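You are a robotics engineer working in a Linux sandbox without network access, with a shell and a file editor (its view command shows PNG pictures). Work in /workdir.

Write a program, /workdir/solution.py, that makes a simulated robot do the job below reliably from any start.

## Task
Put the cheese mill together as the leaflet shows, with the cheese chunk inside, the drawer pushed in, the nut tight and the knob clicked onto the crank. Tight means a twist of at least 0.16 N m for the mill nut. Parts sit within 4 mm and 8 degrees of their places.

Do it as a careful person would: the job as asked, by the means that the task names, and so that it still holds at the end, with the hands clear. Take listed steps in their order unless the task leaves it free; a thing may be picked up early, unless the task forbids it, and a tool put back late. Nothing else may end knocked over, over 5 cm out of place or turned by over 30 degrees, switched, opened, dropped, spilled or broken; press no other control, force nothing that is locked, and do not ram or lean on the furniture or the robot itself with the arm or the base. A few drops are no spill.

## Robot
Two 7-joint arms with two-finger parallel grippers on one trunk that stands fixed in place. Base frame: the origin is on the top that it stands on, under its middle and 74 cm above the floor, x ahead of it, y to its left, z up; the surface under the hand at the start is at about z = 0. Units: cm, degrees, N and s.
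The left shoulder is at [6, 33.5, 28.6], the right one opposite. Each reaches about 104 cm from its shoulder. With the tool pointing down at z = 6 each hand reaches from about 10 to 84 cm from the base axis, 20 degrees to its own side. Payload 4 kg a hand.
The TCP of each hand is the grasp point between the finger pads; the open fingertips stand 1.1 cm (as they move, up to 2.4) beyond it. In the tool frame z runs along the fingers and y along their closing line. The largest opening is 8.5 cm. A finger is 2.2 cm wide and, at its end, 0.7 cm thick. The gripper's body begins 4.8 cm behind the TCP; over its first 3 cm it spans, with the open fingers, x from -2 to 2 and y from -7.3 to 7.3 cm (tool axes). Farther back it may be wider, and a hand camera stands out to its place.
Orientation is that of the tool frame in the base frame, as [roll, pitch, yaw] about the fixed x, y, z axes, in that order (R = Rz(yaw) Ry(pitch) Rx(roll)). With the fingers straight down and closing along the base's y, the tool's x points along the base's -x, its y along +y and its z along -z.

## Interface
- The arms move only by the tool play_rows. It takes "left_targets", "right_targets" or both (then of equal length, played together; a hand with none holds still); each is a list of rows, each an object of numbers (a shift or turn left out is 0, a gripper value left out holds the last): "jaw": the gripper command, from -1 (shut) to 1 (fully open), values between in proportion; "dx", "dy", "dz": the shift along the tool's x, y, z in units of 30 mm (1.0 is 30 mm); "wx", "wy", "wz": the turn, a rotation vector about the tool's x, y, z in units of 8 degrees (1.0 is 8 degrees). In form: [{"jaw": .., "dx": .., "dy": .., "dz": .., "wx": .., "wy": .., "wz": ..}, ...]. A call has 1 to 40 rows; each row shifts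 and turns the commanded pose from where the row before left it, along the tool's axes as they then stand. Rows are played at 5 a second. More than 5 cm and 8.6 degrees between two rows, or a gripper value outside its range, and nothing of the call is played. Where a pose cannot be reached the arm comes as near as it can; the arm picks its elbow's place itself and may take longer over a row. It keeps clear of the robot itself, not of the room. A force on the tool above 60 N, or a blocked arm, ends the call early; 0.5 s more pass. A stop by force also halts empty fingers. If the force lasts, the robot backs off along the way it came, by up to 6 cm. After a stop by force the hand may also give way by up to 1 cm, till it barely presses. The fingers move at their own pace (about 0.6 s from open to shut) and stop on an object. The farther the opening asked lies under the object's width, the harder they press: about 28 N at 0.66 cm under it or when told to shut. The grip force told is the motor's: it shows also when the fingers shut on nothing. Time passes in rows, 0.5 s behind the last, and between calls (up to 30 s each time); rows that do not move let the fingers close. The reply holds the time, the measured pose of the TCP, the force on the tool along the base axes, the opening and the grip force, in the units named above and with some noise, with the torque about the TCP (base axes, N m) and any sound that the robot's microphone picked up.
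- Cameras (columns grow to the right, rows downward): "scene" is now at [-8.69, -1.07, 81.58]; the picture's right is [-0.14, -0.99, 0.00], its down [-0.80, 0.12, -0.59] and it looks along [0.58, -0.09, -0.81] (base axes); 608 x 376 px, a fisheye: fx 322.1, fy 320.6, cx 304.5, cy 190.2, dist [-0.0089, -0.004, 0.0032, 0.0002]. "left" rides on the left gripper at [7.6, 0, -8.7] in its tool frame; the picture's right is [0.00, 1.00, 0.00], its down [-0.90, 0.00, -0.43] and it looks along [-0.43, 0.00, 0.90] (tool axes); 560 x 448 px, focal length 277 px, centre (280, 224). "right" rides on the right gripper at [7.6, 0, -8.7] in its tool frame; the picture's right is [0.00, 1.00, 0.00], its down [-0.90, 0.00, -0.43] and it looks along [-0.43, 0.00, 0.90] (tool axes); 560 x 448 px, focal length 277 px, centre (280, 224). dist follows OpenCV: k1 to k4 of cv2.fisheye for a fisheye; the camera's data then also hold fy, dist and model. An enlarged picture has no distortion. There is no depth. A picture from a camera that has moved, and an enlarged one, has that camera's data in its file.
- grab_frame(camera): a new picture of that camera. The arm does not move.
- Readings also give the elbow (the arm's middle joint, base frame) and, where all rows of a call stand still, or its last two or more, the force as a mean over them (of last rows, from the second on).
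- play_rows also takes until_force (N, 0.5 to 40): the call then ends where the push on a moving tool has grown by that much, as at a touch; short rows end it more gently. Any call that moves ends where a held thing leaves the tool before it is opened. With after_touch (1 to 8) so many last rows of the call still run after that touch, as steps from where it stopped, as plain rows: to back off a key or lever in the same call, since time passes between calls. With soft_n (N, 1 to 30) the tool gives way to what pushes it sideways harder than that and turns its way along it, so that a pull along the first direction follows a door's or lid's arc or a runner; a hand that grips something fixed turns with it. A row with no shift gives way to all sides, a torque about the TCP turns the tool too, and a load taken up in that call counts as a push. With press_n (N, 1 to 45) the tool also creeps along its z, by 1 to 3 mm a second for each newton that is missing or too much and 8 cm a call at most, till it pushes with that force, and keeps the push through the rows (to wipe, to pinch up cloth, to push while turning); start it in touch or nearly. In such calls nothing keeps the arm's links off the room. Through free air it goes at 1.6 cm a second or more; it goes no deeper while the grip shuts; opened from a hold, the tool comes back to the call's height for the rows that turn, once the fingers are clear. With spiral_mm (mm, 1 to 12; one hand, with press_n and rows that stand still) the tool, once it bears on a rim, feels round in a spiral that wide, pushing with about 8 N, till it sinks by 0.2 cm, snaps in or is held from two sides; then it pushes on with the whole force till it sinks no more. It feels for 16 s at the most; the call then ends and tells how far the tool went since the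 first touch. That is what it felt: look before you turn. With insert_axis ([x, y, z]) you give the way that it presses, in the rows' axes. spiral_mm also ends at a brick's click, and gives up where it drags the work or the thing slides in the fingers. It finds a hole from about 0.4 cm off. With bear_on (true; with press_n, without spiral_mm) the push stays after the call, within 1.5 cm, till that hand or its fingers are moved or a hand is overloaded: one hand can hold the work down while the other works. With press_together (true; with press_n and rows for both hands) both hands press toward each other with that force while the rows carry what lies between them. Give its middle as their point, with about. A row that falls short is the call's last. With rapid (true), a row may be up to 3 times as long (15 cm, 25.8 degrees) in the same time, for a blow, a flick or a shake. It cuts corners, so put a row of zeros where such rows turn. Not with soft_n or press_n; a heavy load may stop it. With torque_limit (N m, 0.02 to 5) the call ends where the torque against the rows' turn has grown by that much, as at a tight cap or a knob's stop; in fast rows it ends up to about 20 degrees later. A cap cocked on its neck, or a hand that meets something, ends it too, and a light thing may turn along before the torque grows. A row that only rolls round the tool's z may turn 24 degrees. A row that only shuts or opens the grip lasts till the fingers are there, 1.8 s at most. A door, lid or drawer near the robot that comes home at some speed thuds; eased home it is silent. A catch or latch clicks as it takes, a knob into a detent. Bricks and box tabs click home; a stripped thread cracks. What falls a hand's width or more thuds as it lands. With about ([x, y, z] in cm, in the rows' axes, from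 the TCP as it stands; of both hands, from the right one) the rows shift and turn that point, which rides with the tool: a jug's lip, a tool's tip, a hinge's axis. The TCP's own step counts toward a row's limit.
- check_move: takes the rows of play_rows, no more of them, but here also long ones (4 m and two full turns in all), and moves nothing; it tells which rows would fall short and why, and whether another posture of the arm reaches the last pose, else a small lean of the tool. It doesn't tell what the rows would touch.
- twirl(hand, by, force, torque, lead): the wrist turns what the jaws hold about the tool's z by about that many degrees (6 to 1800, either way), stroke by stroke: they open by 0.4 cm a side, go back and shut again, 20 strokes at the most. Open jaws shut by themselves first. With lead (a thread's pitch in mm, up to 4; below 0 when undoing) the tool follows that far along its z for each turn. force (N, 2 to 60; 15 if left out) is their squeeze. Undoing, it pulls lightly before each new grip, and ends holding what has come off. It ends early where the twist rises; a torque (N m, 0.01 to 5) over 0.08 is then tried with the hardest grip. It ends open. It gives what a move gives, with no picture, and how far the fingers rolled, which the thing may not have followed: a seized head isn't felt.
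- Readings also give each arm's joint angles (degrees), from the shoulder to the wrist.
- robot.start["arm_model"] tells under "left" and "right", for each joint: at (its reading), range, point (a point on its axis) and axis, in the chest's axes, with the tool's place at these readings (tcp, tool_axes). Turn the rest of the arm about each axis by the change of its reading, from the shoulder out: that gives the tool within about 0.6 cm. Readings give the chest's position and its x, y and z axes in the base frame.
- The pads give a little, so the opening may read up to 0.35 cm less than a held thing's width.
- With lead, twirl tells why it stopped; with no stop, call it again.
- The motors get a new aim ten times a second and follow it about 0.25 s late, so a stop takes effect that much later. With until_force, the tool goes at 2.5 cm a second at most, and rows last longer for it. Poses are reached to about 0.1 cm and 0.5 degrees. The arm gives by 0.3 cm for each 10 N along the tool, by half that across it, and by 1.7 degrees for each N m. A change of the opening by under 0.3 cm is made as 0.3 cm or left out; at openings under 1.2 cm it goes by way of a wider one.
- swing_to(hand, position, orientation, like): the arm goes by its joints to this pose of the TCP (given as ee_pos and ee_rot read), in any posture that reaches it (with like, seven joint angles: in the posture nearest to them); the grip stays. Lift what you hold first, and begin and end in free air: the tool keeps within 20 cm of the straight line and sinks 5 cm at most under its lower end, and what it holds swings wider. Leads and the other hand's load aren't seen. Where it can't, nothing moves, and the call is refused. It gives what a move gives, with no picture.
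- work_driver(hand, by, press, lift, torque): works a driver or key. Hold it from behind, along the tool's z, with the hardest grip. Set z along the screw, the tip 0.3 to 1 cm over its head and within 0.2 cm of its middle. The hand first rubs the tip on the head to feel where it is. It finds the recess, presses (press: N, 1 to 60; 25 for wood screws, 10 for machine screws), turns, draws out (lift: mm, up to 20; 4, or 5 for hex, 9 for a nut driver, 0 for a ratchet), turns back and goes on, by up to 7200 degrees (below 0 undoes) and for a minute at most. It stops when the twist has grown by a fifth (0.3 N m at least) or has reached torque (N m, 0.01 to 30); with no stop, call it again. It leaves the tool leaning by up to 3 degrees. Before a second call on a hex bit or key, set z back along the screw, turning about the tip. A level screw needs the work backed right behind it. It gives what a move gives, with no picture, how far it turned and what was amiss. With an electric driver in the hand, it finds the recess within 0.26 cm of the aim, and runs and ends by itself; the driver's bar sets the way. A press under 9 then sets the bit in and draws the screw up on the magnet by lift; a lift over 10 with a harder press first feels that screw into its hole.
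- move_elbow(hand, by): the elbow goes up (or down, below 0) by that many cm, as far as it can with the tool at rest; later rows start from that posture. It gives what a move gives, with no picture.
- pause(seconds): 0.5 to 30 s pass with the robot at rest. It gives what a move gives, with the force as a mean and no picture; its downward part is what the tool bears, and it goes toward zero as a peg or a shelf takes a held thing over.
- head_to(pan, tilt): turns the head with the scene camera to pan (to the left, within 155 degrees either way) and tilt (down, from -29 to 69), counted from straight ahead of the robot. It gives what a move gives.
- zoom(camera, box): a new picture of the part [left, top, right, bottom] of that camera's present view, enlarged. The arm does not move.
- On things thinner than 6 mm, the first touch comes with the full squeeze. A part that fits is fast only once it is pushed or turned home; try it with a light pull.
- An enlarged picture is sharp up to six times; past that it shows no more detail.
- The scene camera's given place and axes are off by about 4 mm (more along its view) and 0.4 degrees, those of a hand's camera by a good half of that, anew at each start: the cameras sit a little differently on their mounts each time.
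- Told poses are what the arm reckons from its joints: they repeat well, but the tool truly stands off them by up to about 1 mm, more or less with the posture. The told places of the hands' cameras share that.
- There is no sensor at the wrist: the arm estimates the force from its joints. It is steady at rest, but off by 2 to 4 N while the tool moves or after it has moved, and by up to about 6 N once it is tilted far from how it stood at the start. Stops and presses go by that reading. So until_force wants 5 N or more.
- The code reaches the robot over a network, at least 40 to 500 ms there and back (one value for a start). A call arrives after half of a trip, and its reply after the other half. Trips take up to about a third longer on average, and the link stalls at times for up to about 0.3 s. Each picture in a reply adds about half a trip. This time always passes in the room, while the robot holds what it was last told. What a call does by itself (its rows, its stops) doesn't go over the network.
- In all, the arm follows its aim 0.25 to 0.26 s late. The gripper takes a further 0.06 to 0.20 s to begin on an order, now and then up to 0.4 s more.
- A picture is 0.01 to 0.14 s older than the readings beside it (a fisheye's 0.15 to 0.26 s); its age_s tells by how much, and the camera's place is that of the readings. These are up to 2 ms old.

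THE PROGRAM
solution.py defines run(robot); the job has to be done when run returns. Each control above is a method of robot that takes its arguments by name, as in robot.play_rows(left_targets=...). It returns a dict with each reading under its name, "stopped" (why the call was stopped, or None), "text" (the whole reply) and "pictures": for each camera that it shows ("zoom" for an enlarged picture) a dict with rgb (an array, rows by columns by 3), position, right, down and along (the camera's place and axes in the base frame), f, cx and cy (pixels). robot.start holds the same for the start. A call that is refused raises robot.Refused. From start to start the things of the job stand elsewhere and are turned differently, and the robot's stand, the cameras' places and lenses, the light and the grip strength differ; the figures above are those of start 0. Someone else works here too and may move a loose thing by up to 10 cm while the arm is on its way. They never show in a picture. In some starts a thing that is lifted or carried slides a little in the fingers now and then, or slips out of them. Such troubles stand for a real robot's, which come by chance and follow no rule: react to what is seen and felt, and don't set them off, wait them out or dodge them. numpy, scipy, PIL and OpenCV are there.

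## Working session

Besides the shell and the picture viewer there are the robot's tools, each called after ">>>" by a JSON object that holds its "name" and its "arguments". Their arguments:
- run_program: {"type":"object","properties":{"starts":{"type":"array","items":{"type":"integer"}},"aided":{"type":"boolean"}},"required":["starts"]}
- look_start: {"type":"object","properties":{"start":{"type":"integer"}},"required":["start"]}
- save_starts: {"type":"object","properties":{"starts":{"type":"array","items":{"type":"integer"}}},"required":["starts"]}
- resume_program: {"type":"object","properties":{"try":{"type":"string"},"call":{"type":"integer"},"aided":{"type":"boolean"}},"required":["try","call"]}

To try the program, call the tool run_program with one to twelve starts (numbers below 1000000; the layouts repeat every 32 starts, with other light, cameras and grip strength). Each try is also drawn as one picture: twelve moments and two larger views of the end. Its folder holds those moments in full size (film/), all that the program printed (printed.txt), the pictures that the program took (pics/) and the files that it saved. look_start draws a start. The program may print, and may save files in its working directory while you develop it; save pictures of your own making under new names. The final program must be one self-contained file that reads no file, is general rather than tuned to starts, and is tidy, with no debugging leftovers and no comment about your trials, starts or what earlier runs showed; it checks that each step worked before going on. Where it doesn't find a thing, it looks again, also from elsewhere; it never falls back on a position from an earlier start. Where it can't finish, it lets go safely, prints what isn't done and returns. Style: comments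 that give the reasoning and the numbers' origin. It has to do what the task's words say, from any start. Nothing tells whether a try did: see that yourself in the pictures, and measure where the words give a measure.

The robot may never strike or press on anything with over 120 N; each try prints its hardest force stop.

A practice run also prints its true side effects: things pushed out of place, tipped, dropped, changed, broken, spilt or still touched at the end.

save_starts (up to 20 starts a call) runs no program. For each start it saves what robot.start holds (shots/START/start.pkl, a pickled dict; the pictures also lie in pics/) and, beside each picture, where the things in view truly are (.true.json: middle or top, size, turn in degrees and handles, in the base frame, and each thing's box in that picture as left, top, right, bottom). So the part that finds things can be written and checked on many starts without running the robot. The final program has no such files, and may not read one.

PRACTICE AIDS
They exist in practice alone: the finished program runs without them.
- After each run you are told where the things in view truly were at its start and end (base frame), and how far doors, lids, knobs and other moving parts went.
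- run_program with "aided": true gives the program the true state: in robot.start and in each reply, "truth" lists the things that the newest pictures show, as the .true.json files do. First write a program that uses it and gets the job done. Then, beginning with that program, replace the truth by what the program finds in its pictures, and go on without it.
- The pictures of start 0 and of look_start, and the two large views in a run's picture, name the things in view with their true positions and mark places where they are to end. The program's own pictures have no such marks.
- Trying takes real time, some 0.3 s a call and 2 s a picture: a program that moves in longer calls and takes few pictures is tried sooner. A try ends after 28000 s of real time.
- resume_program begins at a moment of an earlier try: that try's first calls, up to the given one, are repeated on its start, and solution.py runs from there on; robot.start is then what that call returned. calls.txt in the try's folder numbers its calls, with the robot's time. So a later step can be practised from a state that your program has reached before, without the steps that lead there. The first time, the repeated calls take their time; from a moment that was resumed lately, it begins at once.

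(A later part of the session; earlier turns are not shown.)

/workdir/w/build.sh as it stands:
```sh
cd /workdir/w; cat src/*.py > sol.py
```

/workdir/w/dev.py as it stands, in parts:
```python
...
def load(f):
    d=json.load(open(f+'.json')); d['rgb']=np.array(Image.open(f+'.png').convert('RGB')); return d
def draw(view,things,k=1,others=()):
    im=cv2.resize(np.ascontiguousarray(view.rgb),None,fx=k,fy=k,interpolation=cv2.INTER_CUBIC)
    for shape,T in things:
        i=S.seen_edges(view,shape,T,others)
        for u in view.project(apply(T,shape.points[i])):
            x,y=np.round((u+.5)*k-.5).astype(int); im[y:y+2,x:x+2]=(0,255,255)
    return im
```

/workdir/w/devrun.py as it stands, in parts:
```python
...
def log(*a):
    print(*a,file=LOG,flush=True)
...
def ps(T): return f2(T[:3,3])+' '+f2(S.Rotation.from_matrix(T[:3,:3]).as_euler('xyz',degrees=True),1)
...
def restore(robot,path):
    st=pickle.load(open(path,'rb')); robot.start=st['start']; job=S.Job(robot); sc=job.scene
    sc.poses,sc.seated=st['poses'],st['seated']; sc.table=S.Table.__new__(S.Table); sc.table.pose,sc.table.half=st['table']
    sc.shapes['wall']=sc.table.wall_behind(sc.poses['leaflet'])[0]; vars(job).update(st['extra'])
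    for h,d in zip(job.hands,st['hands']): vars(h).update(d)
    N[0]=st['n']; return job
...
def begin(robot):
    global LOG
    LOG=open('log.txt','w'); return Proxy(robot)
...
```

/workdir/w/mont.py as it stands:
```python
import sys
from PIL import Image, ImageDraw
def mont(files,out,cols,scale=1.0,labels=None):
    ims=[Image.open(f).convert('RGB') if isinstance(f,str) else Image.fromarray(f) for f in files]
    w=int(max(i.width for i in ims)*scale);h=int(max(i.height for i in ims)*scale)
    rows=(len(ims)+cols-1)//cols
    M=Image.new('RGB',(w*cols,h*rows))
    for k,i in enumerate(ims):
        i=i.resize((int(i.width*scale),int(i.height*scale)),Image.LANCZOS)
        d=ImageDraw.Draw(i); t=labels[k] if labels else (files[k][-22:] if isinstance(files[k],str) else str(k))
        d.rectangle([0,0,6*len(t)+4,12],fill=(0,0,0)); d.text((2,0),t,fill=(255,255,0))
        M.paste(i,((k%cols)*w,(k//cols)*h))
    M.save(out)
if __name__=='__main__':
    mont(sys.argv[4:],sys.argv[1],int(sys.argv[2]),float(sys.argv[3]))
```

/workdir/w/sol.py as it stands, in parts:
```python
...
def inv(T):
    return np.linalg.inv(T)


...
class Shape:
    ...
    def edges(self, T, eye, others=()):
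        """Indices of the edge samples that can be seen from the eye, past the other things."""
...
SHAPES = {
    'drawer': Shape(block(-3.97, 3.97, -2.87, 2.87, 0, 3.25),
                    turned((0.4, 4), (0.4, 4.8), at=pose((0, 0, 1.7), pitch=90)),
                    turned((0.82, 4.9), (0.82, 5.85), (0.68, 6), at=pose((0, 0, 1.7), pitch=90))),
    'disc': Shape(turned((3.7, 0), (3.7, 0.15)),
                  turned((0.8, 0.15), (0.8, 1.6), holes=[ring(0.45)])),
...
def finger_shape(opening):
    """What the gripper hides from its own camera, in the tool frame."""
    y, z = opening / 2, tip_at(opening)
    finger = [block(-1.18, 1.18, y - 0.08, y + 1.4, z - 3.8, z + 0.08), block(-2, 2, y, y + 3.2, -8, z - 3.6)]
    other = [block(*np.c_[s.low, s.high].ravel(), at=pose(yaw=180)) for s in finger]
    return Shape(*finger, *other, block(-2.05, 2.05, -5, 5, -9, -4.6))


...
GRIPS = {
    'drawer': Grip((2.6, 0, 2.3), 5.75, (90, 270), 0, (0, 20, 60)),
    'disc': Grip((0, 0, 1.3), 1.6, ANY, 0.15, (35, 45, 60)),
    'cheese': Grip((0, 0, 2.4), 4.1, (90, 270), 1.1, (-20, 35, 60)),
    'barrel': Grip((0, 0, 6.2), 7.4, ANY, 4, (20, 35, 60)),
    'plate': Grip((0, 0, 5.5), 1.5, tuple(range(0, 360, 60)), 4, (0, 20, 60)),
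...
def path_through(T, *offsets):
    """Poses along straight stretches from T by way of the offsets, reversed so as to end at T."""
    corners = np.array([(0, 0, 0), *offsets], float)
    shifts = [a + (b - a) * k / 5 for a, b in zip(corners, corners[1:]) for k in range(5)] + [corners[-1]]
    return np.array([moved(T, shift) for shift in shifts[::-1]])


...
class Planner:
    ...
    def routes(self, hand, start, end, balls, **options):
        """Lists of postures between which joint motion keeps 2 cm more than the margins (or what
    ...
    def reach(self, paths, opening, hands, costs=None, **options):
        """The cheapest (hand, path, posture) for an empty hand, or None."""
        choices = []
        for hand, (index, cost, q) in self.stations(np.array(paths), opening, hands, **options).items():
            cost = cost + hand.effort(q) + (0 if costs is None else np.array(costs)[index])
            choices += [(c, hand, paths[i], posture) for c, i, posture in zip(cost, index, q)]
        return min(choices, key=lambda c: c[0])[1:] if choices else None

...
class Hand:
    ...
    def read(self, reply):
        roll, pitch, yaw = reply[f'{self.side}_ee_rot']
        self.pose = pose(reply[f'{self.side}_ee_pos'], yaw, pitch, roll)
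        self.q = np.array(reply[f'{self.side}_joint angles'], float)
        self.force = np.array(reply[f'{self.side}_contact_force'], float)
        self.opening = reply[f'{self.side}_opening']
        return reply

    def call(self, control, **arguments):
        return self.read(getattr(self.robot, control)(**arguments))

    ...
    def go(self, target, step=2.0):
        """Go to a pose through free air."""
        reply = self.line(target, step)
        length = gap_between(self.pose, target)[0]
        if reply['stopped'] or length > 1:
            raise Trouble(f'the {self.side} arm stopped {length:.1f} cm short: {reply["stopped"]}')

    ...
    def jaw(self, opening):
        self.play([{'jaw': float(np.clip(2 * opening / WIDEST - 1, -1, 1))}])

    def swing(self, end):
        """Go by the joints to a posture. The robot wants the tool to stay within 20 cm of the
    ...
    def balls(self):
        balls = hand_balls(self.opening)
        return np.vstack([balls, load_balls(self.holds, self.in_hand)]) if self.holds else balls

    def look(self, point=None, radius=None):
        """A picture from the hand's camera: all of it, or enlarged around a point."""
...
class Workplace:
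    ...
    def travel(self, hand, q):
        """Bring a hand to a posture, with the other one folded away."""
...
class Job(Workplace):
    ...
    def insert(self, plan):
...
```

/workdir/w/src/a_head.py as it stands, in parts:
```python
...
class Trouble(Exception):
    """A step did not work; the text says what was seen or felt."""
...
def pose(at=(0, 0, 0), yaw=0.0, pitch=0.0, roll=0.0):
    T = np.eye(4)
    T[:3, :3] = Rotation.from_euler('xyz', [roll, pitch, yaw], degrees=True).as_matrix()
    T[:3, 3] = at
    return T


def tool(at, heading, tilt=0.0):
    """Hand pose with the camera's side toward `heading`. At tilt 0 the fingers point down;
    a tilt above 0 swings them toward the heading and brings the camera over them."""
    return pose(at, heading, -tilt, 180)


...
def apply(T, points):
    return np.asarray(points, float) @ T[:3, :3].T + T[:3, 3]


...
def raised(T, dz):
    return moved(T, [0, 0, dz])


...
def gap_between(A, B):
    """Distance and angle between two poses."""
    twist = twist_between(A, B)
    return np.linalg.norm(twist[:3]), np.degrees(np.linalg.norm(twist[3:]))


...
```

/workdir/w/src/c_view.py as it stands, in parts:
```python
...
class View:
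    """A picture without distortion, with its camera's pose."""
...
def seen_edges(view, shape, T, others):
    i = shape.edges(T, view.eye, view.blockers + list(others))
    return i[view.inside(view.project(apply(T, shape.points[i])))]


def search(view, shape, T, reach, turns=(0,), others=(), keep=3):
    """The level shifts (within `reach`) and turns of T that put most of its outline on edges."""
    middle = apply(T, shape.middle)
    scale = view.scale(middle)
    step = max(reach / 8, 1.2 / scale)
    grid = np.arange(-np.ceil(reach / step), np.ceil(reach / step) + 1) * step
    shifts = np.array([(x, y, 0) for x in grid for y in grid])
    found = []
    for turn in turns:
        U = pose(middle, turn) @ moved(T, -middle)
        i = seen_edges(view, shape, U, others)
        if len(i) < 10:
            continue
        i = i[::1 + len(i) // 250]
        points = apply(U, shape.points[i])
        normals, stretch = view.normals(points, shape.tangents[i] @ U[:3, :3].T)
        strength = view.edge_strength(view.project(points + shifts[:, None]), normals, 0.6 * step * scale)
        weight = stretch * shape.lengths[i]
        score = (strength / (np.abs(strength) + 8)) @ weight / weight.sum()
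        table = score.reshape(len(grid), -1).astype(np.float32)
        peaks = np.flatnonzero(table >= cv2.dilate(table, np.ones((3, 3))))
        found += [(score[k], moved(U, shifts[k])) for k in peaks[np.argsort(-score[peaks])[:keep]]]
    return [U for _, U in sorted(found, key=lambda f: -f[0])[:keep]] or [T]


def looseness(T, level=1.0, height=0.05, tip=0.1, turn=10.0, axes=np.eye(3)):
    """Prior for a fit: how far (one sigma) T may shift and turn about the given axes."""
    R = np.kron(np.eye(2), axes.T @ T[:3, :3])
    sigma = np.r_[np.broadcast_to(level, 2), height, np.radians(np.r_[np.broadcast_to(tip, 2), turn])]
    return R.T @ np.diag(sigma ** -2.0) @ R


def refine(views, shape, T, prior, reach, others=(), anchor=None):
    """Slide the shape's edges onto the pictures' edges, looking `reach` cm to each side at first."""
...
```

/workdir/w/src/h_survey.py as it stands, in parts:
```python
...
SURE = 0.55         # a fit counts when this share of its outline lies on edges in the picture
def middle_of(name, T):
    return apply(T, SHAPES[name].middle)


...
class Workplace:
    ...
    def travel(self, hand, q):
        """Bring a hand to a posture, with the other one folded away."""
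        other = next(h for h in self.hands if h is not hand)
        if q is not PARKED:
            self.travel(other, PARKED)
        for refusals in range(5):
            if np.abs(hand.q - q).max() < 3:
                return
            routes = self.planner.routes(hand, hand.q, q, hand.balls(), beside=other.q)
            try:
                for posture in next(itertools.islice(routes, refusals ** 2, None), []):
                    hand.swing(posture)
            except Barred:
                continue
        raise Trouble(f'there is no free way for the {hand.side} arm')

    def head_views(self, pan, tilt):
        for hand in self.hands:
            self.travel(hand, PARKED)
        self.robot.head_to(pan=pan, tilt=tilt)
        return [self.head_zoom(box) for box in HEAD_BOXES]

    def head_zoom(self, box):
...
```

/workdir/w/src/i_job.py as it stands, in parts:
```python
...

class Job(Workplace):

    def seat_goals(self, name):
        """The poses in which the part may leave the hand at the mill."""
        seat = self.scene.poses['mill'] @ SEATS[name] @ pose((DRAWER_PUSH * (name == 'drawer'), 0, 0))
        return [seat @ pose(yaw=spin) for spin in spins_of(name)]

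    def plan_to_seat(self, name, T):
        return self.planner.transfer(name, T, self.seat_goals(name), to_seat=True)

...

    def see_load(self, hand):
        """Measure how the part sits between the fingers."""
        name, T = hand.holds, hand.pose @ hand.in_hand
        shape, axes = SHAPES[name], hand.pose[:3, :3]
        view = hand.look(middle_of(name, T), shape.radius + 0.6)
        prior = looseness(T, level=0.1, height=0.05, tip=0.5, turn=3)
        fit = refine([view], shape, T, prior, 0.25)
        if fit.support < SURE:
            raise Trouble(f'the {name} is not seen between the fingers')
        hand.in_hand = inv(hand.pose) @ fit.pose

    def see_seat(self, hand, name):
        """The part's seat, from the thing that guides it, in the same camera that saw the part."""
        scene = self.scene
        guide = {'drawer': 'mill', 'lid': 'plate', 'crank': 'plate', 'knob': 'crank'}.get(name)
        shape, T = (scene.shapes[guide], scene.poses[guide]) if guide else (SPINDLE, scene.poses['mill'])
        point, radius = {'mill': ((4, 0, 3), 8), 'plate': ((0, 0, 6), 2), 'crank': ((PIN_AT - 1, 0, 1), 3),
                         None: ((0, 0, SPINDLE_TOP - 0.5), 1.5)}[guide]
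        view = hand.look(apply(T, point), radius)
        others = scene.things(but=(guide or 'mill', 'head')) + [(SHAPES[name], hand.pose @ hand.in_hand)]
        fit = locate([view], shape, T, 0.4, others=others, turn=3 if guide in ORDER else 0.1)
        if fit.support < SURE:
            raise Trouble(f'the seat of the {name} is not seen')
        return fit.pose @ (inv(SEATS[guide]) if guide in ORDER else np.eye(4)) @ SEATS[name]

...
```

```bash
cd /workdir && cat > w/lg.sh <<'EOF'
# usage: lg.sh [run dir or ''] [pattern to start from] [max lines]
d=${1:-$(ls -d /workdir/runs/* | tail -1)}
sed -n "/${2:-.}/,\$p" $d/log.txt | grep -v -E '^ +(File|~|\^|try:|return|self\.|for |raise|hand\.)|^Traceback' | cut -c1-${W:-170} | head -${3:-200}
EOF
sh w/lg.sh '' '> insert'
```

```text
> insert right line 90 tilt 20 goal [28.65 0.15 0.82] [-0.1 -0.2 179.9]
#44 t112 r swing_to  [20.55 0.12 17.95] [179.8 -19.8 0.1] F[-2 2 -0] o5.8 q[78 16 -6 119 30 47 -104] 
#45 t114 r 7r  [20.61 0.11 5.41] [-179.9 -19.7 -0.1] F[-2 1 1] o5.8 
   fit20 see_load drawer sup 0.62 seen 0.94 [23.52 0.16 2.25] [-0.0 -0.6 -179.6] moved [0.02 0.05 -0.04] 0.6deg
   fit21 see_seat MILL sup 0.81 seen 0.40 [32.92 0.07 0.02] [-0.1 -0.2 179.9] moved [-0.03 -0.07 0.01] 0.0deg
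#48 t116 r 3r  [20.53 0.16 4.19] [-179.8 -20.2 -0.6] F[-2 1 -0] o5.8 
#49 t117 r 1r  [20.97 0.02 4.03] [-179.8 -20.1 -0.7] F[-2 2 1] o5.8 
#50 t118 r 1r  [20.96 0.02 4.13] [-179.8 -20.1 -0.6] F[-2 2 0] o5.8 
#51 t118 r 1r  [20.95 0.02 4.13] [-179.8 -20.1 -0.6] F[-2 2 0] o5.8 
#52 t119 r 1r  [21.07 0.01 4.13] [-179.8 -20.1 -0.7] F[-1 2 0] o5.8 
#53 t120 r 1r  [20.94 0.14 4.09] [-179.8 -20.1 -0.6] F[-1 1 0] o5.8 
#54 t121 r 1r  [21.05 -0.01 4.08] [-179.8 -20.1 -0.7] F[-1 1 1] o5.8 
#55 t122 r 1r  [20.94 0.12 4.20] [-179.8 -20.2 -0.6] F[-1 1 -0] o5.8 
#56 t127 r 24r {'until_force': 7} [25.64 0.03 4.06] [-179.8 -20.1 -0.7] F[0 2 0] o5.8 
drawer left [-0.05 -0.02  0.08]
#57 t128 r jaw0.73  [25.62 0.03 4.06] [-179.8 -20.2 -0.6] F[-0 2 -1] o7.4 
#58 t131 r 9r  [25.60 0.04 21.25] [-179.8 -20.2 -0.6] F[-2 0 -1] o7.4 
> push    
#59 t132 l jaw-1.00  [37.30 28.54 69.16] [179.8 -54.8 -7.9] F[2 3 -1] o0.0 
#60 t138 r swing_to  [37.35 -28.38 69.20] [179.9 -55.1 8.0] F[-2 2 0] o7.4 q[8 -25 -0 75 0 75 -0] 
#61 t144 l swing_to  [20.21 0.08 18.11] [180.0 0.2 179.7] F[-1 2 1] o0.0 q[65 16 -2 113 1 50 113] 
#62 t146 l 7r  [20.25 0.14 4.15] [179.9 0.1 179.7] F[0 3 1] o0.0 
#63 t154 l 36r {'until_force': 10} [25.36 0.06 4.24] [179.9 -0.1 179.5] F[-6 0 2] o0.0 
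t: 154.2
left_ee_pos: [25.36, 0.06, 4.24]
left_ee_rot: [179.9, -0.1, 179.5]
left_contact_force: [-5.8, 0.3, 2.0]
left_torque: [-0.15, 0.02, 0.19]
left_opening: 0.0
left_grasp_force: 19.6
left_joint angles: [56.9, 34.9, -3.2, 118.1, 3.8, 27.2, 117.5]
left_elbow: [19.6, 13.19, 63.1]
right_ee_pos: [37.
push left [ 0.27  0.02 -0.1 ]
#64 t156 l 3r  [20.54 0.13 4.11] [180.0 0.2 179.8] F[1 -0 -1] o0.0 
#65 t158 l 8r  [20.20 0.04 18.31] [-179.9 0.1 179.9] F[-2 0 2] o0.0 
== disc at call 65 cpu 24
> fit disc
> take disc left line 120 tilt 45 goal [32.97 0.13 5.81] [0.1 0.2 -0.1]
> calibrate left
#66 t160 l jaw1.00  [20.20 0.02 18.23] [180.0 0.1 179.9] F[-0 1 2] o8.52 
#67 t161 l swing_to  [33.01 0.21 24.33] [180.0 0.0 179.9] F[1 2 -0] o8.52 q[50 19 -1 95 0 66 130] 
#68 t162 l 1r  [32.87 0.07 24.44] [180.0 0.1 179.9] F[0 0 0] o8.52 
   fit22 calibrate MILL sup 0.89 seen 0.99 [32.89 0.07 0.07] [-0.2 -0.0 179.5] moved [-0.06 -0.07 0.06] 0.4deg
#70 t167 l 18r  [33.00 0.17 24.38] [179.9 0.0 -89.9] F[1 2 -2] o8.52 
   fit23 calibrate MILL sup 0.83 seen 1.00 [32.90 0.10 0.09] [-0.2 -0.2 179.5] moved [-0.05 -0.04 0.07] 0.4deg
#72 t172 l 18r  [32.96 0.20 24.40] [179.8 0.0 0.0] F[-1 1 3] o8.52 
   fit24 calibrate MILL sup 0.83 seen 1.00 [32.86 0.09 0.07] [0.1 -0.4 179.5] moved [-0.09 -0.06 0.06] 0.5deg
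   mount [0.07 0.04 0.08 0.15 -0.09 -0.05] mill [32.88 0.08 0.00] [-0.1 -0.1 179.5]
#74 t173 l jaw1.00  [32.97 0.20 24.39] [179.8 0.0 0.1] F[-2 2 3] o8.52 
#75 t177 l swing_to  [43.51 14.00 26.87] [173.5 1.7 -59.6] F[-1 0 1] o8.52 q[20 21 -4 88 -3 76 36] 
#76 t183 l swing_to  [38.73 23.68 16.82] [-179.8 -44.9 -152.8] F[2 2 1] o8.52 q[-27 52 -47 88 5 87 133] 
   fit25 watch disc sup 0.84 seen 1.00 [37.86 22.77 -0.00] [-0.0 0.0 -2.5] moved [-0.01 -0.45 -0.00] 0.0deg err[-0.14 -0.03 -0.00]
   fit26 watch cheese sup 0.94 seen 1.00 [12.69 20.67 -0.00] [-0.0 -0.0 -148.1] moved [0.01 0.08 -0.00] 1.5deg err[-0.01 0.17 -0.00]
   fit27 watch crank sup 0.77 seen 0.74 [40.16 12.86 0.00] [-0.0 -0.0 170.3] moved [0.08 -0.26 0.00] 0.8deg err[-0.10 -0.00 0.05]
   fit28 inspect disc sup 0.92 seen 1.00 [37.88 22.78 -0.06] [-0.0 0.0 -4.7] moved [0.02 0.01 -0.06] 2.1deg err[-0.12 -0.02 -0.06]
#79 t186 l 4r  [38.78 23.23 9.76] [-179.8 -45.3 -154.6] F[1 2 2] o8.52 
#80 t187 l jaw-0.25  [38.81 23.28 9.80] [-179.8 -45.1 -154.8] F[1 2 2] o3.2 
#81 t188 l 3r  [38.85 23.16 4.72] [-179.8 -45.2 -154.9] F[-0 1 2] o3.16 
   fit29 inspect disc sup 0.88 seen 0.83 [37.84 22.79 -0.08] [-0.0 0.0 -2.4] moved [-0.04 0.01 -0.02] 2.2deg err[-0.16 -0.01 -0.08]
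#83 t190 l 1r  [38.74 23.30 3.96] [180.0 -45.2 -152.5] F[2 2 3] o3.16 
#84 t191 l 3r {'until_force': 9} [38.77 23.27 2.79] [180.0 -45.2 -152.6] F[-1 2 1] o3.16 
#85 t192 l jaw-1.00  [38.77 23.28 2.80] [179.9 -45.1 -152.5] F[-0 2 1] o1.56 
#86 t194 l 7r  [38.83 23.23 16.85] [-180.0 -44.8 -154.4] F[1 2 2] o1.52 
> insert left line 120 tilt 45 goal [32.97 0.13 5.81] [0.1 0.2 -0.1]
#87 t196 l swing_to  [38.44 3.24 22.33] [179.8 -44.8 -150.1] F[0 1 3] o1.52 q[-3 50 -46 78 -7 83 115] 
#88 t197 l 1r  [38.45 3.37 21.01] [179.4 -45.3 -149.8] F[-0 2 2] o1.52 
   fit30 see_load disc sup 0.93 seen 0.70 [37.53 2.94 18.11] [-0.1 0.2 -0.8] moved [0.01 0.08 -0.02] 0.8deg
   fit31 see_seat SPINDLE sup 0.91 seen 0.94 [32.79 0.06 0.01] [-0.1 -0.1 179.5] moved [-0.10 -0.02 0.01] 0.0deg
#91 t199 l 6r  [33.84 0.56 20.85] [179.4 -45.1 -149.3] F[1 2 1] o1.52 
#92 t200 l 1r  [33.85 0.52 20.53] [179.4 -45.2 -149.2] F[1 2 2] o1.52 
#93 t201 l 1r  [33.73 0.51 20.53] [179.4 -45.2 -149.2] F[2 1 2] o1.52 
#94 t202 l 1r  [33.73 0.51 20.53] [179.4 -45.2 -149.2] F[2 1 2] o1.52 
#95 t202 l 1r  [33.86 0.62 20.51] [179.4 -45.2 -149.2] F[2 2 0] o1.52 
#96 t203 l 1r  [33.70 0.51 20.47] [179.4 -45.2 -149.2] F[-1 0 2] o1.52 
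#97 t204 l 1r  [33.84 0.61 20.57] [179.4 -45.2 -149.2] F[1 1 2] o1.52 
#98 t205 l 1r  [33.72 0.48 20.56] [179.4 -45.2 -149.2] F[-0 2 1] o1.52 
#99 t214 l 40r {'until_force': 7} [33.74 0.55 12.61] [179.5 -45.2 -149.3] F[0 -2 2] o1.52 
#100 t219 l 21r {'until_force': 7} [33.69 0.52 8.59] [179.6 -45.2 -149.4] F[1 -2 5] o1.48 
disc left [-0.09 -0.04 -0.13]
#101 t220 l jaw-0.25  [33.69 0.52 8.58] [179.5 -45.2 -149.4] F[1 1 2] o3.2 
#102 t222 l 7r  [33.82 0.64 20.82] [179.6 -45.2 -149.4] F[1 1 3] o3.2 
== cheese at call 102 cpu 26
> fit cheese
> take cheese right line 90 tilt 20 goal [32.88 -1.92 5.95] [-0.1 0.1 -90.5]
#103 t224 r jaw1.00  [37.35 -28.46 69.15] [180.0 -55.1 8.0] F[-2 1 0] o8.52 
#104 t230 l swing_to  [37.31 28.52 69.21] [-179.5 -55.0 -8.5] F[1 1 1] o3.2 q[8 -25 0 75 -0 75 0] 
#105 t234 r swing_to  [41.72 1.08 45.22] [-177.0 -32.7 13.6] F[-1 -0 1] o8.52 q[38 5 -19 84 23 66 -47] 
#106 t237 r swing_to  [12.32 20.44 17.65] [179.9 -20.0 31.6] F[-1 0 -1] o8.52 q[74 35 -30 92 43 56 -91] 
   fit32 watch cheese sup 0.66 seen 1.00 [12.74 20.72 -0.00] [-0.0 -0.0 33.3] moved [0.05 0.06 -0.00] 178.6deg err[0.04 0.22 -0.00]
   fit33 watch crank sup 0.79 seen 1.00 [40.07 12.99 0.00] [0.0 0.0 170.7] moved [-0.09 0.13 0.00] 0.4deg err[-0.19 0.10 0.05]
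   fit34 inspect cheese sup 0.92 seen 1.00 [12.63 20.65 0.01] [-0.0 0.0 -145.9] moved [-0.11 -0.08 0.01] 179.2deg err[-0.07 0.15 0.01]
#109 t239 r 4r  [12.31 20.45 10.76] [179.9 -19.9 34.3] F[-0 1 1] o8.52 
#110 t240 r jaw0.34  [12.33 20.44 10.75] [179.9 -19.9 34.3] F[-0 1 1] o5.72 
#111 t241 r 2r  [12.25 20.39 6.87] [179.9 -19.9 34.3] F[-1 0 2] o5.72 
   fit35 inspect cheese sup 1.00 seen 1.00 [12.67 20.63 0.00] [-0.0 -0.0 -145.9] moved [0.04 -0.02 -0.00] 0.1deg err[-0.03 0.13 0.00]
#113 t242 r 1r  [12.34 20.44 6.13] [180.0 -19.9 34.2] F[-1 1 1] o5.72 
#114 t245 r 7r {'until_force': 9} [12.36 20.39 3.72] [179.9 -19.9 34.3] F[0 1 1] o5.72 
#115 t246 r jaw-1.00  [12.35 20.39 3.76] [179.9 -19.9 34.3] F[0 1 1] o4.12 
#116 t248 r 7r  [12.24 20.39 17.75] [179.9 -19.8 34.2] F[-1 0 -1] o4.12 
> insert right line 90 tilt 20 goal [32.88 -1.92 5.95] [-0.1 0.1 -90.5]
#117 t252 r swing_to  [31.30 15.55 23.71] [177.0 -19.9 63.0] F[-0 -1 -0] o4.12 q[36 29 -43 94 34 49 -29] 
#118 t256 r swing_to  [32.87 -4.40 23.17] [-179.9 -20.0 89.5] F[0 1 -1] o4.12 q[-22 25 -75 114 16 44 32] 
#119 t257 r 1r  [32.90 -4.28 21.86] [-179.9 -20.0 89.5] F[0 -1 -1] o4.12 
   fit36 see_load cheese sup 0.96 seen 0.78 [32.91 -3.85 18.07] [-0.2 -0.2 -90.7] moved [0.02 0.03 -0.03] 0.3deg
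   fit37 see_seat SPINDLE sup 0.96 seen 1.00 [33.00 0.18 0.03] [-0.1 -0.1 179.5] moved [0.11 0.10 0.03] 0.0deg
#122 t259 r 3r  [32.93 -2.23 21.85] [-179.9 -20.2 89.5] F[-0 1 -1] o4.12 
#123 t260 r 1r  [32.98 -2.31 21.37] [-179.8 -20.4 89.5] F[0 2 0] o4.12 
#124 t268 r 40r {'until_force': 7} [32.96 -2.31 13.22] [-179.8 -20.4 89.5] F[-1 -0 -0] o4.12 
#125 t273 r 20r {'until_force': 7} [33.03 -2.30 9.80] [179.9 -20.4 89.5] F[-0 1 0] o4.12 stopped in row 20 (right hand): the force on the tool changed by as much as was a
cheese left [ 0.06 -0.01  0.03]
#126 t274 r jaw0.34  [33.03 -2.30 9.79] [179.9 -20.4 90.0] F[-0 2 -0] o5.76 
#127 t276 r 6r  [32.85 -2.29 21.85] [179.8 -20.4 90.1] F[0 1 -0] o5.76 
== barrel at call 127 cpu 27
> fit barrel
> take barrel right line 30 tilt 35 goal [32.90 0.08 5.95] [0.1 0.1 29.5]
#128 t278 r jaw1.00  [32.86 -2.27 21.76] [179.9 -20.4 90.0] F[0 1 -0] o8.52 
#129 t282 r swing_to  [35.66 33.47 20.56] [-179.8 -35.1 120.0] F[-0 -0 -0] o8.52 q[42 56 -31 51 -7 60 66] 
   fit38 watch barrel sup 0.82 seen 1.00 [35.87 33.54 -0.00] [0.0 0.0 -1.4] moved [0.34 -0.16 -0.00] 1.5deg err[-0.03 0.14 -0.00]
   fit39 inspect barrel sup 0.62 seen 1.00 [35.86 33.56 -0.06] [0.0 -0.0 -2.9] moved [-0.01 0.02 -0.05] 1.5deg err[-0.04 0.16 -0.06]
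#132 t284 r 4r  [36.01 33.28 13.60] [-179.8 -35.2 117.1] F[-1 1 0] o8.52 
#133 t285 r jaw1.00  [36.00 33.29 13.62] [-179.9 -35.1 117.2] F[-1 1 -0] o8.52 
#134 t286 r 2r  [35.96 33.29 10.30] [-179.9 -35.1 117.2] F[-2 1 -0] o8.52 
   fit40 inspect barrel sup 0.77 seen 1.00 [35.91 33.56 -0.12] [-0.0 -0.0 -2.4] moved [0.05 -0.00 -0.06] 0.5deg err[0.01 0.16 -0.12]
#136 t287 r 1r  [36.03 33.33 9.44] [180.0 -35.2 117.8] F[-1 0 -1] o8.52 
#137 t289 r 8r {'until_force': 9} [36.04 33.33 6.46] [-179.9 -35.1 117.7] F[-0 0 -1] o8.52 
#138 t291 r jaw-1.00  [36.11 33.29 6.51] [-179.9 -35.1 117.7] F[-0 1 -1] o7.24 
#139 t293 r 8r  [35.87 33.37 20.47] [180.0 -35.1 117.3] F[0 0 -1] o7.24 
> insert right line 30 tilt 35 goal [32.90 0.08 5.95] [0.1 0.1 29.5]
#140 t297 r swing_to  [37.75 -2.77 26.08] [179.7 -35.1 149.8] F[0 0 -1] o7.24 q[1 39 -41 80 -8 82 113] 
#141 t297 r 1r  [37.72 -2.76 24.73] [179.8 -35.2 149.8] F[-1 0 -1] o7.24 
   fit41 see_load barrel sup 0.64 seen 0.88 [37.56 -2.56 18.09] [-0.1 -0.4 29.6] moved [0.11 0.00 -0.01] 0.4deg
   fit42 see_seat SPINDLE sup 0.83 seen 1.00 [32.93 0.19 0.01] [-0.1 -0.1 179.5] moved [0.04 0.11 0.01] 0.0deg
#144 t300 r 6r  [33.18 -0.01 24.65] [-179.9 -35.4 149.6] F[0 1 -1] o7.24 
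#145 t301 r 1r  [33.21 -0.04 24.17] [-179.8 -35.5 149.5] F[-0 1 -0] o7.24 
#146 t302 r 1r  [33.17 -0.03 24.31] [-179.9 -35.5 149.6] F[-0 1 -1] o7.24 
#147 t310 r 40r {'until_force': 7} [32.99 0.00 16.48] [-179.8 -35.5 149.5] F[-0 1 -1] o7.24 
#148 t315 r 21r {'until_force': 7} [33.06 0.02 12.91] [-179.8 -35.1 149.5] F[2 -2 -1] o7.24 stopped in row 21 (right hand): the force on the tool changed by as much as wa
barrel left [-0.05  0.    0.31]
#149 t316 r jaw1.00  [32.93 0.09 12.95] [180.0 -35.8 149.6] F[-1 0 1] o8.48 
#150 t318 r 6r  [33.10 -0.02 24.64] [179.9 -35.7 149.6] F[0 1 -1] o8.48 
== plate at call 150 cpu 28
> fit plate
> take plate left line 180 tilt 0 goal [32.90 0.07 9.35] [0.1 0.1 29.5]
#151 t320 l jaw1.00  [37.33 28.50 69.16] [180.0 -55.0 -8.1] F[-1 -0 -2] o8.52 
#152 t326 r swing_to  [37.30 -28.46 69.18] [-179.9 -55.2 8.0] F[-3 2 0] o8.48 q[8 -25 0 75 -0 75 0] 
#153 t329 l swing_to  [27.82 -11.28 20.91] [-179.9 -0.1 -77.2] F[-1 2 2] o8.52 q[61 30 -5 85 3 65 11] 
   fit43 watch plate sup 0.91 seen 1.00 [27.97 -11.41 0.00] [0.0 0.0 20.8] moved [0.11 -0.11 0.00] 8.2deg err[-0.13 0.09 0.00]
   fit44 watch lid sup 0.98 seen 0.69 [36.76 -22.69 0.00] [0.0 -0.0 0.2] moved [-0.16 -0.12 0.00] 0.2deg err[-0.24 0.11 0.00]
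   fit45 watch nut sup 0.85 seen 1.00 [24.88 -20.50 -0.00] [-0.0 0.0 -0.0] moved [-0.06 0.03 -0.00] 0.0deg err[-0.12 0.10 -0.00]
   fit46 watch knob sup 0.83 seen 1.00 [3.84 -14.90 1.46] [-180.0 85.0 100.1] moved [-0.41 3.04 -0.00] 171.9deg err[0.01 0.28 0.03]
   fit47 inspect plate sup 0.88 seen 1.00 [27.96 -11.39 -0.02] [0.0 -0.0 23.8] moved [-0.00 0.01 -0.02] 3.0deg err[-0.14 0.11 -0.02]
#156 t332 l 4r  [28.01 -11.44 13.98] [179.9 0.2 -66.1] F[0 1 2] o8.52 
#157 t333 l jaw-0.27  [27.99 -11.44 14.01] [179.9 0.2 -66.2] F[1 2 2] o3.08 
#158 t334 l 2r  [28.00 -11.39 10.07] [179.9 0.2 -66.2] F[-1 2 -1] o3.08 
   fit48 inspect plate sup 0.93 seen 1.00 [27.96 -11.38 -0.08] [0.1 -0.0 24.1] moved [-0.01 0.01 -0.07] 0.3deg err[-0.14 0.11 -0.08]
#160 t336 l 1r  [27.91 -11.33 9.29] [179.9 0.0 -65.7] F[-1 1 0] o3.08 
#161 t338 l 7r {'until_force': 9} [27.92 -11.41 6.85] [179.9 0.1 -65.7] F[-1 0 0] o3.08 
#162 t339 l jaw-1.00  [28.01 -11.39 6.91] [179.9 0.0 -65.7] F[-1 1 1] o1.48 
#163 t341 l 8r  [27.85 -11.48 20.87] [179.9 0.0 -66.2] F[0 1 1] o1.48 
> insert left line 180 tilt 0 goal [32.90 0.07 9.35] [0.1 0.1 29.5]
#164 t343 l swing_to  [38.47 1.16 35.64] [-178.4 -13.7 -49.7] F[-1 0 -0] o1.48 q[42 10 -3 88 1 68 4] 
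#165 t344 l swing_to  [30.50 4.26 26.36] [180.0 0.2 -60.6] F[0 1 2] o1.48 q[44 13 -7 101 2 67 10] 
#166 t346 l swing_to  [37.58 7.35 36.50] [-177.7 -13.3 -47.4] F[0 2 0] o1.48 q[37 3 -2 94 1 69 8] 
#167 t347 l swing_to  [30.53 4.19 26.38] [-179.9 0.2 -60.5] F[-1 2 1] o1.48 q[46 12 -4 101 1 67 10] 
#168 t348 l 1r  [30.58 4.14 25.13] [-180.0 0.0 -60.4] F[-0 1 1] o1.48 
   fit49 see_load plate sup 0.44 seen 0.79 [30.54 4.16 18.11] [0.4 -0.1 29.1] moved [-0.04 -0.01 -0.02] 0.5deg
!! Trouble in insert : the plate is not seen between the fingers
!! Trouble in fit : the plate is not seen between the fingers
sol.Trouble: the plate is not seen between the fingers
```

```bash
cd /workdir/runs/012_start7 && python3 ../../w/mont.py ../../w/m1.png 4 0.75 fit020*.jpg fit021*.jpg fit030*.jpg fit031*.jpg fit036*.jpg fit041*.jpg fit042*.jpg fit049*.jpg; ls film
```

```text
00_0s.png
01_39s.png
02_65s.png
03_86s.png
04_112s.png
05_138s.png
06_154s.png
07_183s.png
08_219s.png
09_256s.png
10_310s.png
11_348s.png
```

View /workdir/w/m1.png

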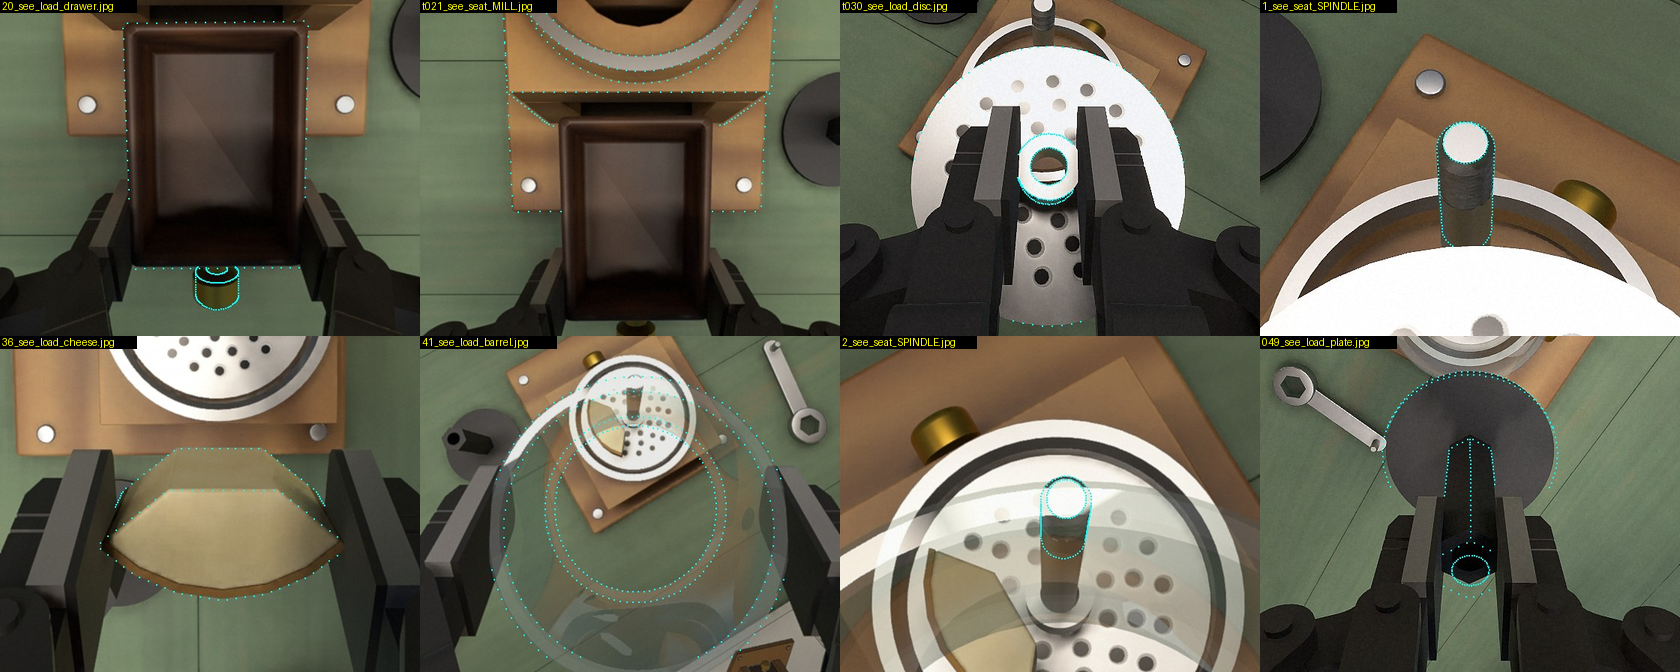

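View /workdir/runs/012_start7/film.png

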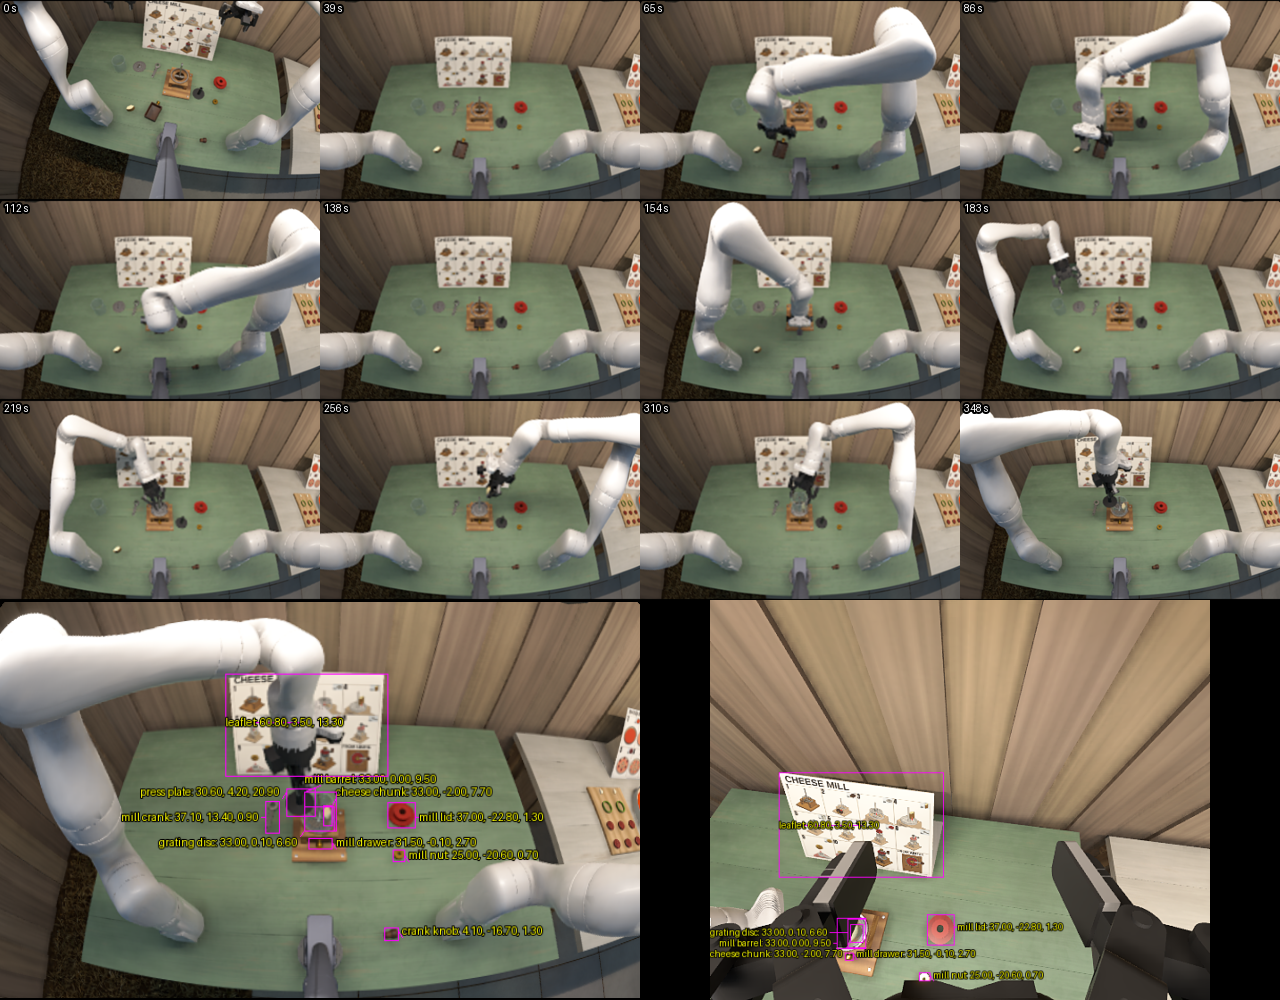

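```bash
cd /workdir
cat > solution.py <<'EOF'
import sys; sys.path.insert(0,'/workdir/w')
import devrun,pickle,numpy as np
from devrun import S,log,f2,ps
def run(robot):
    now=robot.start; P=devrun.begin(robot)
    job=devrun.restore(P,'/workdir/runs/012_start7/state_disc.pkl')
    for h in job.hands: h.read(now); h.aim=h.pose
    def shot(h,p,r):
        v=h.look(p,r); log(ps(devrun.TRUTH['drawer']))
    for tilt,head,at in ((60,35,(19,-9,6)),(65,-40,(20,9,5))):
        c=job.planner.reach([S.tool(at,head,tilt)[None]],8.5,job.hands); h=c[0]; h.jaw(8.5); job.travel(h,c[2]); h.call('pause',seconds=.5); shot(h,(28,0,3),5.5)
EOF
```

```text
(no output)
```

>>> {"name": "resume_program", "arguments": {"try": "runs/012_start7", "call": 65, "aided": true}}

```text
start 7: the program crashed; ended at 159 s after 1 calls; force stops 0; side effects: none; picture: runs/013_start7/film.png
truly, at the start (base frame, cm): mill drawer middle [14.1, 9.0, 1.7], turned 75.0 degrees; grating disc middle [38.0, 22.8, 0.8], turned 13.0 degrees; cheese chunk middle [12.7, 20.5, 1.7], turned -146.0 degrees; mill barrel middle [35.9, 33.4, 3.5], turned -164.0 degrees; press plate middle [28.1, -11.5, 3.3], turned -155.0 degrees; mill lid middle [37.0, -22.8, 1.3], turned 38.0 degrees; mill crank middle [37.1, 13.4, 0.9], turned 171.0 degrees; crank knob middle [4.1, -16.7, 1.3], turned -81.0 degrees; mill nut middle [25.0, -20.6, 0.7], turned 45.0 degrees; leaflet middle [60.8, 3.5, 13.3], turned -91.0 degrees
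truly, at the end (base frame, cm): grating disc middle [38.0, 22.8, 0.8], turned 13.0 degrees; cheese chunk middle [12.7, 20.5, 1.7], turned -146.0 degrees; mill barrel middle [35.9, 33.4, 3.5], turned -164.0 degrees; press plate middle [28.1, -11.5, 3.3], turned -155.0 degrees; mill lid middle [37.0, -22.8, 1.3], turned 38.0 degrees; mill crank middle [37.1, 13.4, 0.9], turned 171.0 degrees; crank knob middle [4.1, -16.7, 1.3], turned -81.0 degrees; mill nut middle [25.0, -20.6, 0.7], turned 45.0 degrees; leaflet middle [60.8, 3.5, 13.3], turned -91.0 degrees
Traceback (most recent call last):
  File "solution.py", line 11, in run
    c=job.planner.reach([S.tool(at,head,tilt)[None]],8.5,job.hands); h=c[0]; h.jaw(8.5); job.travel(h,c[2]); h.call('pause',seconds=.5); shot(h,(28,0,3),5.5)
                                                                                         ~~~~~~~~~~^^^^^^^^
  File "/workdir/w/sol.py", line 1167, in travel
    raise Trouble(f'there is no free way for the {hand.side} arm')
sol.Trouble: there is no free way for the left arm
```

```bash
cd /workdir && d=$(ls -d runs/* | tail -1); tail -12 $d/log.txt | cut -c1-200; python3 w/mont.py w/m1.png 2 1.2 $d/pics/*zoom.png
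```

```text
#66 t159 l jaw1.00  [20.20 0.04 18.23] [180.0 0.1 179.9] F[-0 1 2] o8.52 Traceback (most recent call last):
  File "/workdir/w/mont.py", line 15, in <module>
    mont(sys.argv[4:],sys.argv[1],int(sys.argv[2]),float(sys.argv[3]))
    ~~~~^^^^^^^^^^^^^^^^^^^^^^^^^^^^^^^^^^^^^^^^^^^^^^^^^^^^^^^^^^^^^^
  File "/workdir/w/mont.py", line 4, in mont
    ims=[Image.open(f).convert('RGB') if isinstance(f,str) else Image.fromarray(f) for f in files]
         ~~~~~~~~~~^^^
    fp = builtins.open(filename, "rb")
FileNotFoundError: [Errno 2] No such file or directory: 'runs/013_start7/pics/*zoom.png'
```

```bash
cd /workdir/w && python3 - <<'EOF'
p='src/c_view.py'; s=open(p).read()
a=s.index("def search("); b=s.index("        i = seen_edges(view, shape, U, others)")
s=s[:a]+'''def search(view, shape, T, reach, turns=(0,), others=(), keep=3, frame=None):
    """The shifts (within `reach`) and turns of T that put most of its outline on edges. They lie
    in the x-y plane of `frame`, which is level through the shape's middle if left out."""
    middle = apply(T, shape.middle)
    frame = pose(middle) if frame is None else frame
    scale = view.scale(middle)
    step = max(reach / 8, 1.2 / scale)
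    grid = np.arange(-np.ceil(reach / step), np.ceil(reach / step) + 1) * step
    shifts = np.array([(x, y, 0) for x in grid for y in grid]) @ frame[:3, :3].T
    found = []
    for turn in turns:
        U = frame @ pose(yaw=turn) @ inv(frame) @ T
'''+s[b:]
open(p,'w').write(s)

p='src/h_survey.py'; s=open(p).read()
a=s.index("        for refusals in range(5):"); b=s.index("    def head_views(")
s=s[:a]+'''        if np.abs(hand.q - q).max() < 3:
            return
        for skipped in (0, 1, 4, 9, 16):
            route = next(itertools.islice(self.planner.routes(hand, hand.q, q, hand.balls(), beside=other.q),
                                          skipped, None), None)
            if route is None:
                break
            try:
                for posture in route:
                    hand.swing(posture)
                return
            except Barred:
                continue
        raise Trouble(f'there is no free way for the {hand.side} arm')

'''+s[b:]
open(p,'w').write(s)

p='src/i_job.py'; s=open(p).read()
a=s.index("    def see_load("); b=s.index("    def see_seat(")
s=s[:a]+'''    def see_load(self, hand):
        """Measure how the part sits between the fingers."""
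        name, T = hand.holds, hand.pose @ hand.in_hand
        view = hand.look(middle_of(name, T) - [0, 0, 0.3], SHAPES[name].radius + 0.8)
        fit = fit_held(view, name, T, hand.pose)
        if fit.support < SURE:
            raise Trouble(f'the {name} is not seen between the fingers')
        hand.in_hand = inv(hand.pose) @ fit.pose

'''+s[b:]
s=s.replace('''class Job(Workplace):
''','''def fit_held(view, name, T, hand_pose):
    """Fit a held part that was last known at T. Between flat pads it can slide along them and
    swing about the closing line; the fit allows for that only where the picture asks for it."""
    shape = SHAPES[name]
    pads = pose(apply(T, GRIPS[name].point))
    pads[:3, :3] = hand_pose[:3, :3] @ pose(roll=90)[:3, :3]
    still = refine([view], shape, T, looseness(T, level=0.1, height=0.05, tip=0.5, turn=3), 0.25)
    starts = [T] + search(view, shape, raised(T, -0.5), 1.2, range(-24, 25, 6), frame=pads)
    slid = max((refine([view], shape, U, looseness(U, 0.5, 0.1, 1.5, 6, pads[:3, :3]), 0.25) for U in starts),
               key=lambda f: f.support)
    return slid if slid.support > still.support + 0.07 else still


class Job(Workplace):
''')
open(p,'w').write(s)
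EOF
sh build.sh
cat > rp.py <<'EOF'
from dev import *
def replay(f):
    rgb,eye,axes,fo,centre,n,T,res,hands,poses=pickle.load(open(f,'rb'))
    v=View(dict(rgb=rgb,position=eye,right=axes[0],down=axes[1],along=axes[2],f=fo,cx=centre[0]+.5,cy=centre[1]+.5))
    h=min(hands.values(),key=lambda h:np.linalg.norm(h[0][:3,3]-eye)); v.blockers=[(finger_shape(h[1]),h[0])]
    return v,n,T,res,h,poses
def ps(T): return str(T[:3,3])+str(Rotation.from_matrix(T[:3,:3]).as_euler('xyz',degrees=True).round(1))
EOF
cat > t11.py <<'EOF'
from rp import *
ims=[]
for f in sys.argv[1:]:
    v,n,T,res,h,poses=replay(f); shape=SHAPES[n]; t0=time.time()
    pads = pose(apply(T, GRIPS[n].point)); pads[:3, :3] = h[0][:3, :3] @ pose(roll=90)[:3, :3]
    still = refine([v], shape, T, looseness(T, level=0.1, height=0.05, tip=0.5, turn=3), 0.25)
    starts = [T] + search(v, shape, raised(T, -0.5), 1.2, range(-24, 25, 6), frame=pads)
    fs=[refine([v], shape, U, looseness(U, 0.5, 0.1, 1.5, 6, pads[:3, :3]), 0.25) for U in starts]
    print(n,' | '.join(f'{x.support:.2f} {(x.pose-T)[:3,3]} {gap_between(T,x.pose)[1]:.1f}' for x in [still]+fs),round(time.time()-t0,1))
    ims.append(draw(v,[(shape,max(fs,key=lambda f:f.support).pose)]))
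mont(ims,'m1.png',3,.9)
EOF
python3 t11.py ../runs/012_start7/fit0{20,30,36,41,49}.pkl
cd ..; python3 - <<'EOF'
s=open('solution.py').read()
s=s.replace("[S.tool(at,head,tilt)[None]]","[S.path_through(S.tool(at,head,tilt),(0,0,14))]").replace("h.call('pause',seconds=.5); shot(h,(28,0,3),5.5)","h.go(c[1][-1]); shot(h,(28,0,3),5.5); h.go(c[1][0])").replace("((60,35,(19,-9,6)),(65,-40,(20,9,5)))","((75,30,(20,-7,5)),(75,-30,(20,7,5)))")
open('solution.py','w').write(s)
EOF
```

```text
drawer 0.62 [ 0.02  0.05 -0.04] 0.6 | 0.62 [-0.    0.04 -0.08] 1.4 | 0.65 [-0.28 -0.01 -0.51] 4.6 | 0.65 [-0.17 -0.01 -0.3 ] 0.3 | 0.55 [-0.88 -0.1  -1.63] 4.8 0.2
disc 0.93 [ 0.01  0.08 -0.02] 0.8 | 0.94 [ 0.01  0.08 -0.03] 0.5 | 0.94 [ 0.01  0.08 -0.03] 0.5 | 0.80 [ 0.11  0.11 -0.12] 8.3 | 0.93 [ 0.01  0.08 -0.03] 0.5 0.2
cheese 0.96 [ 0.02  0.03 -0.03] 0.3 | 0.93 [ 0.02  0.01 -0.1 ] 0.1 | 0.67 [ 0.01 -1.54 -0.85] 23.3 | 0.66 [ 0.01 -1.24 -0.98] 17.8 | 0.68 [ 0.01 -1.24 -0.96] 17.8 0.1
barrel 0.64 [ 0.11  0.   -0.01] 0.4 | 0.66 [0.08 0.01 0.14] 0.6 | 0.66 [0.08 0.01 0.14] 0.6 | 0.20 [-2.4   1.39 -1.21] 18.1 | 0.20 [-2.28  1.31 -0.75] 17.9 0.2
plate 0.44 [-0.04 -0.01 -0.02] 0.5 | 0.61 [-0.11  0.09 -0.63] 2.3 | 0.82 [-0.13  0.13 -0.69] 0.9 | 0.82 [-0.14  0.13 -0.7 ] 0.9 | 0.56 [-0.16  0.18 -0.69] 9.0 0.2
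```

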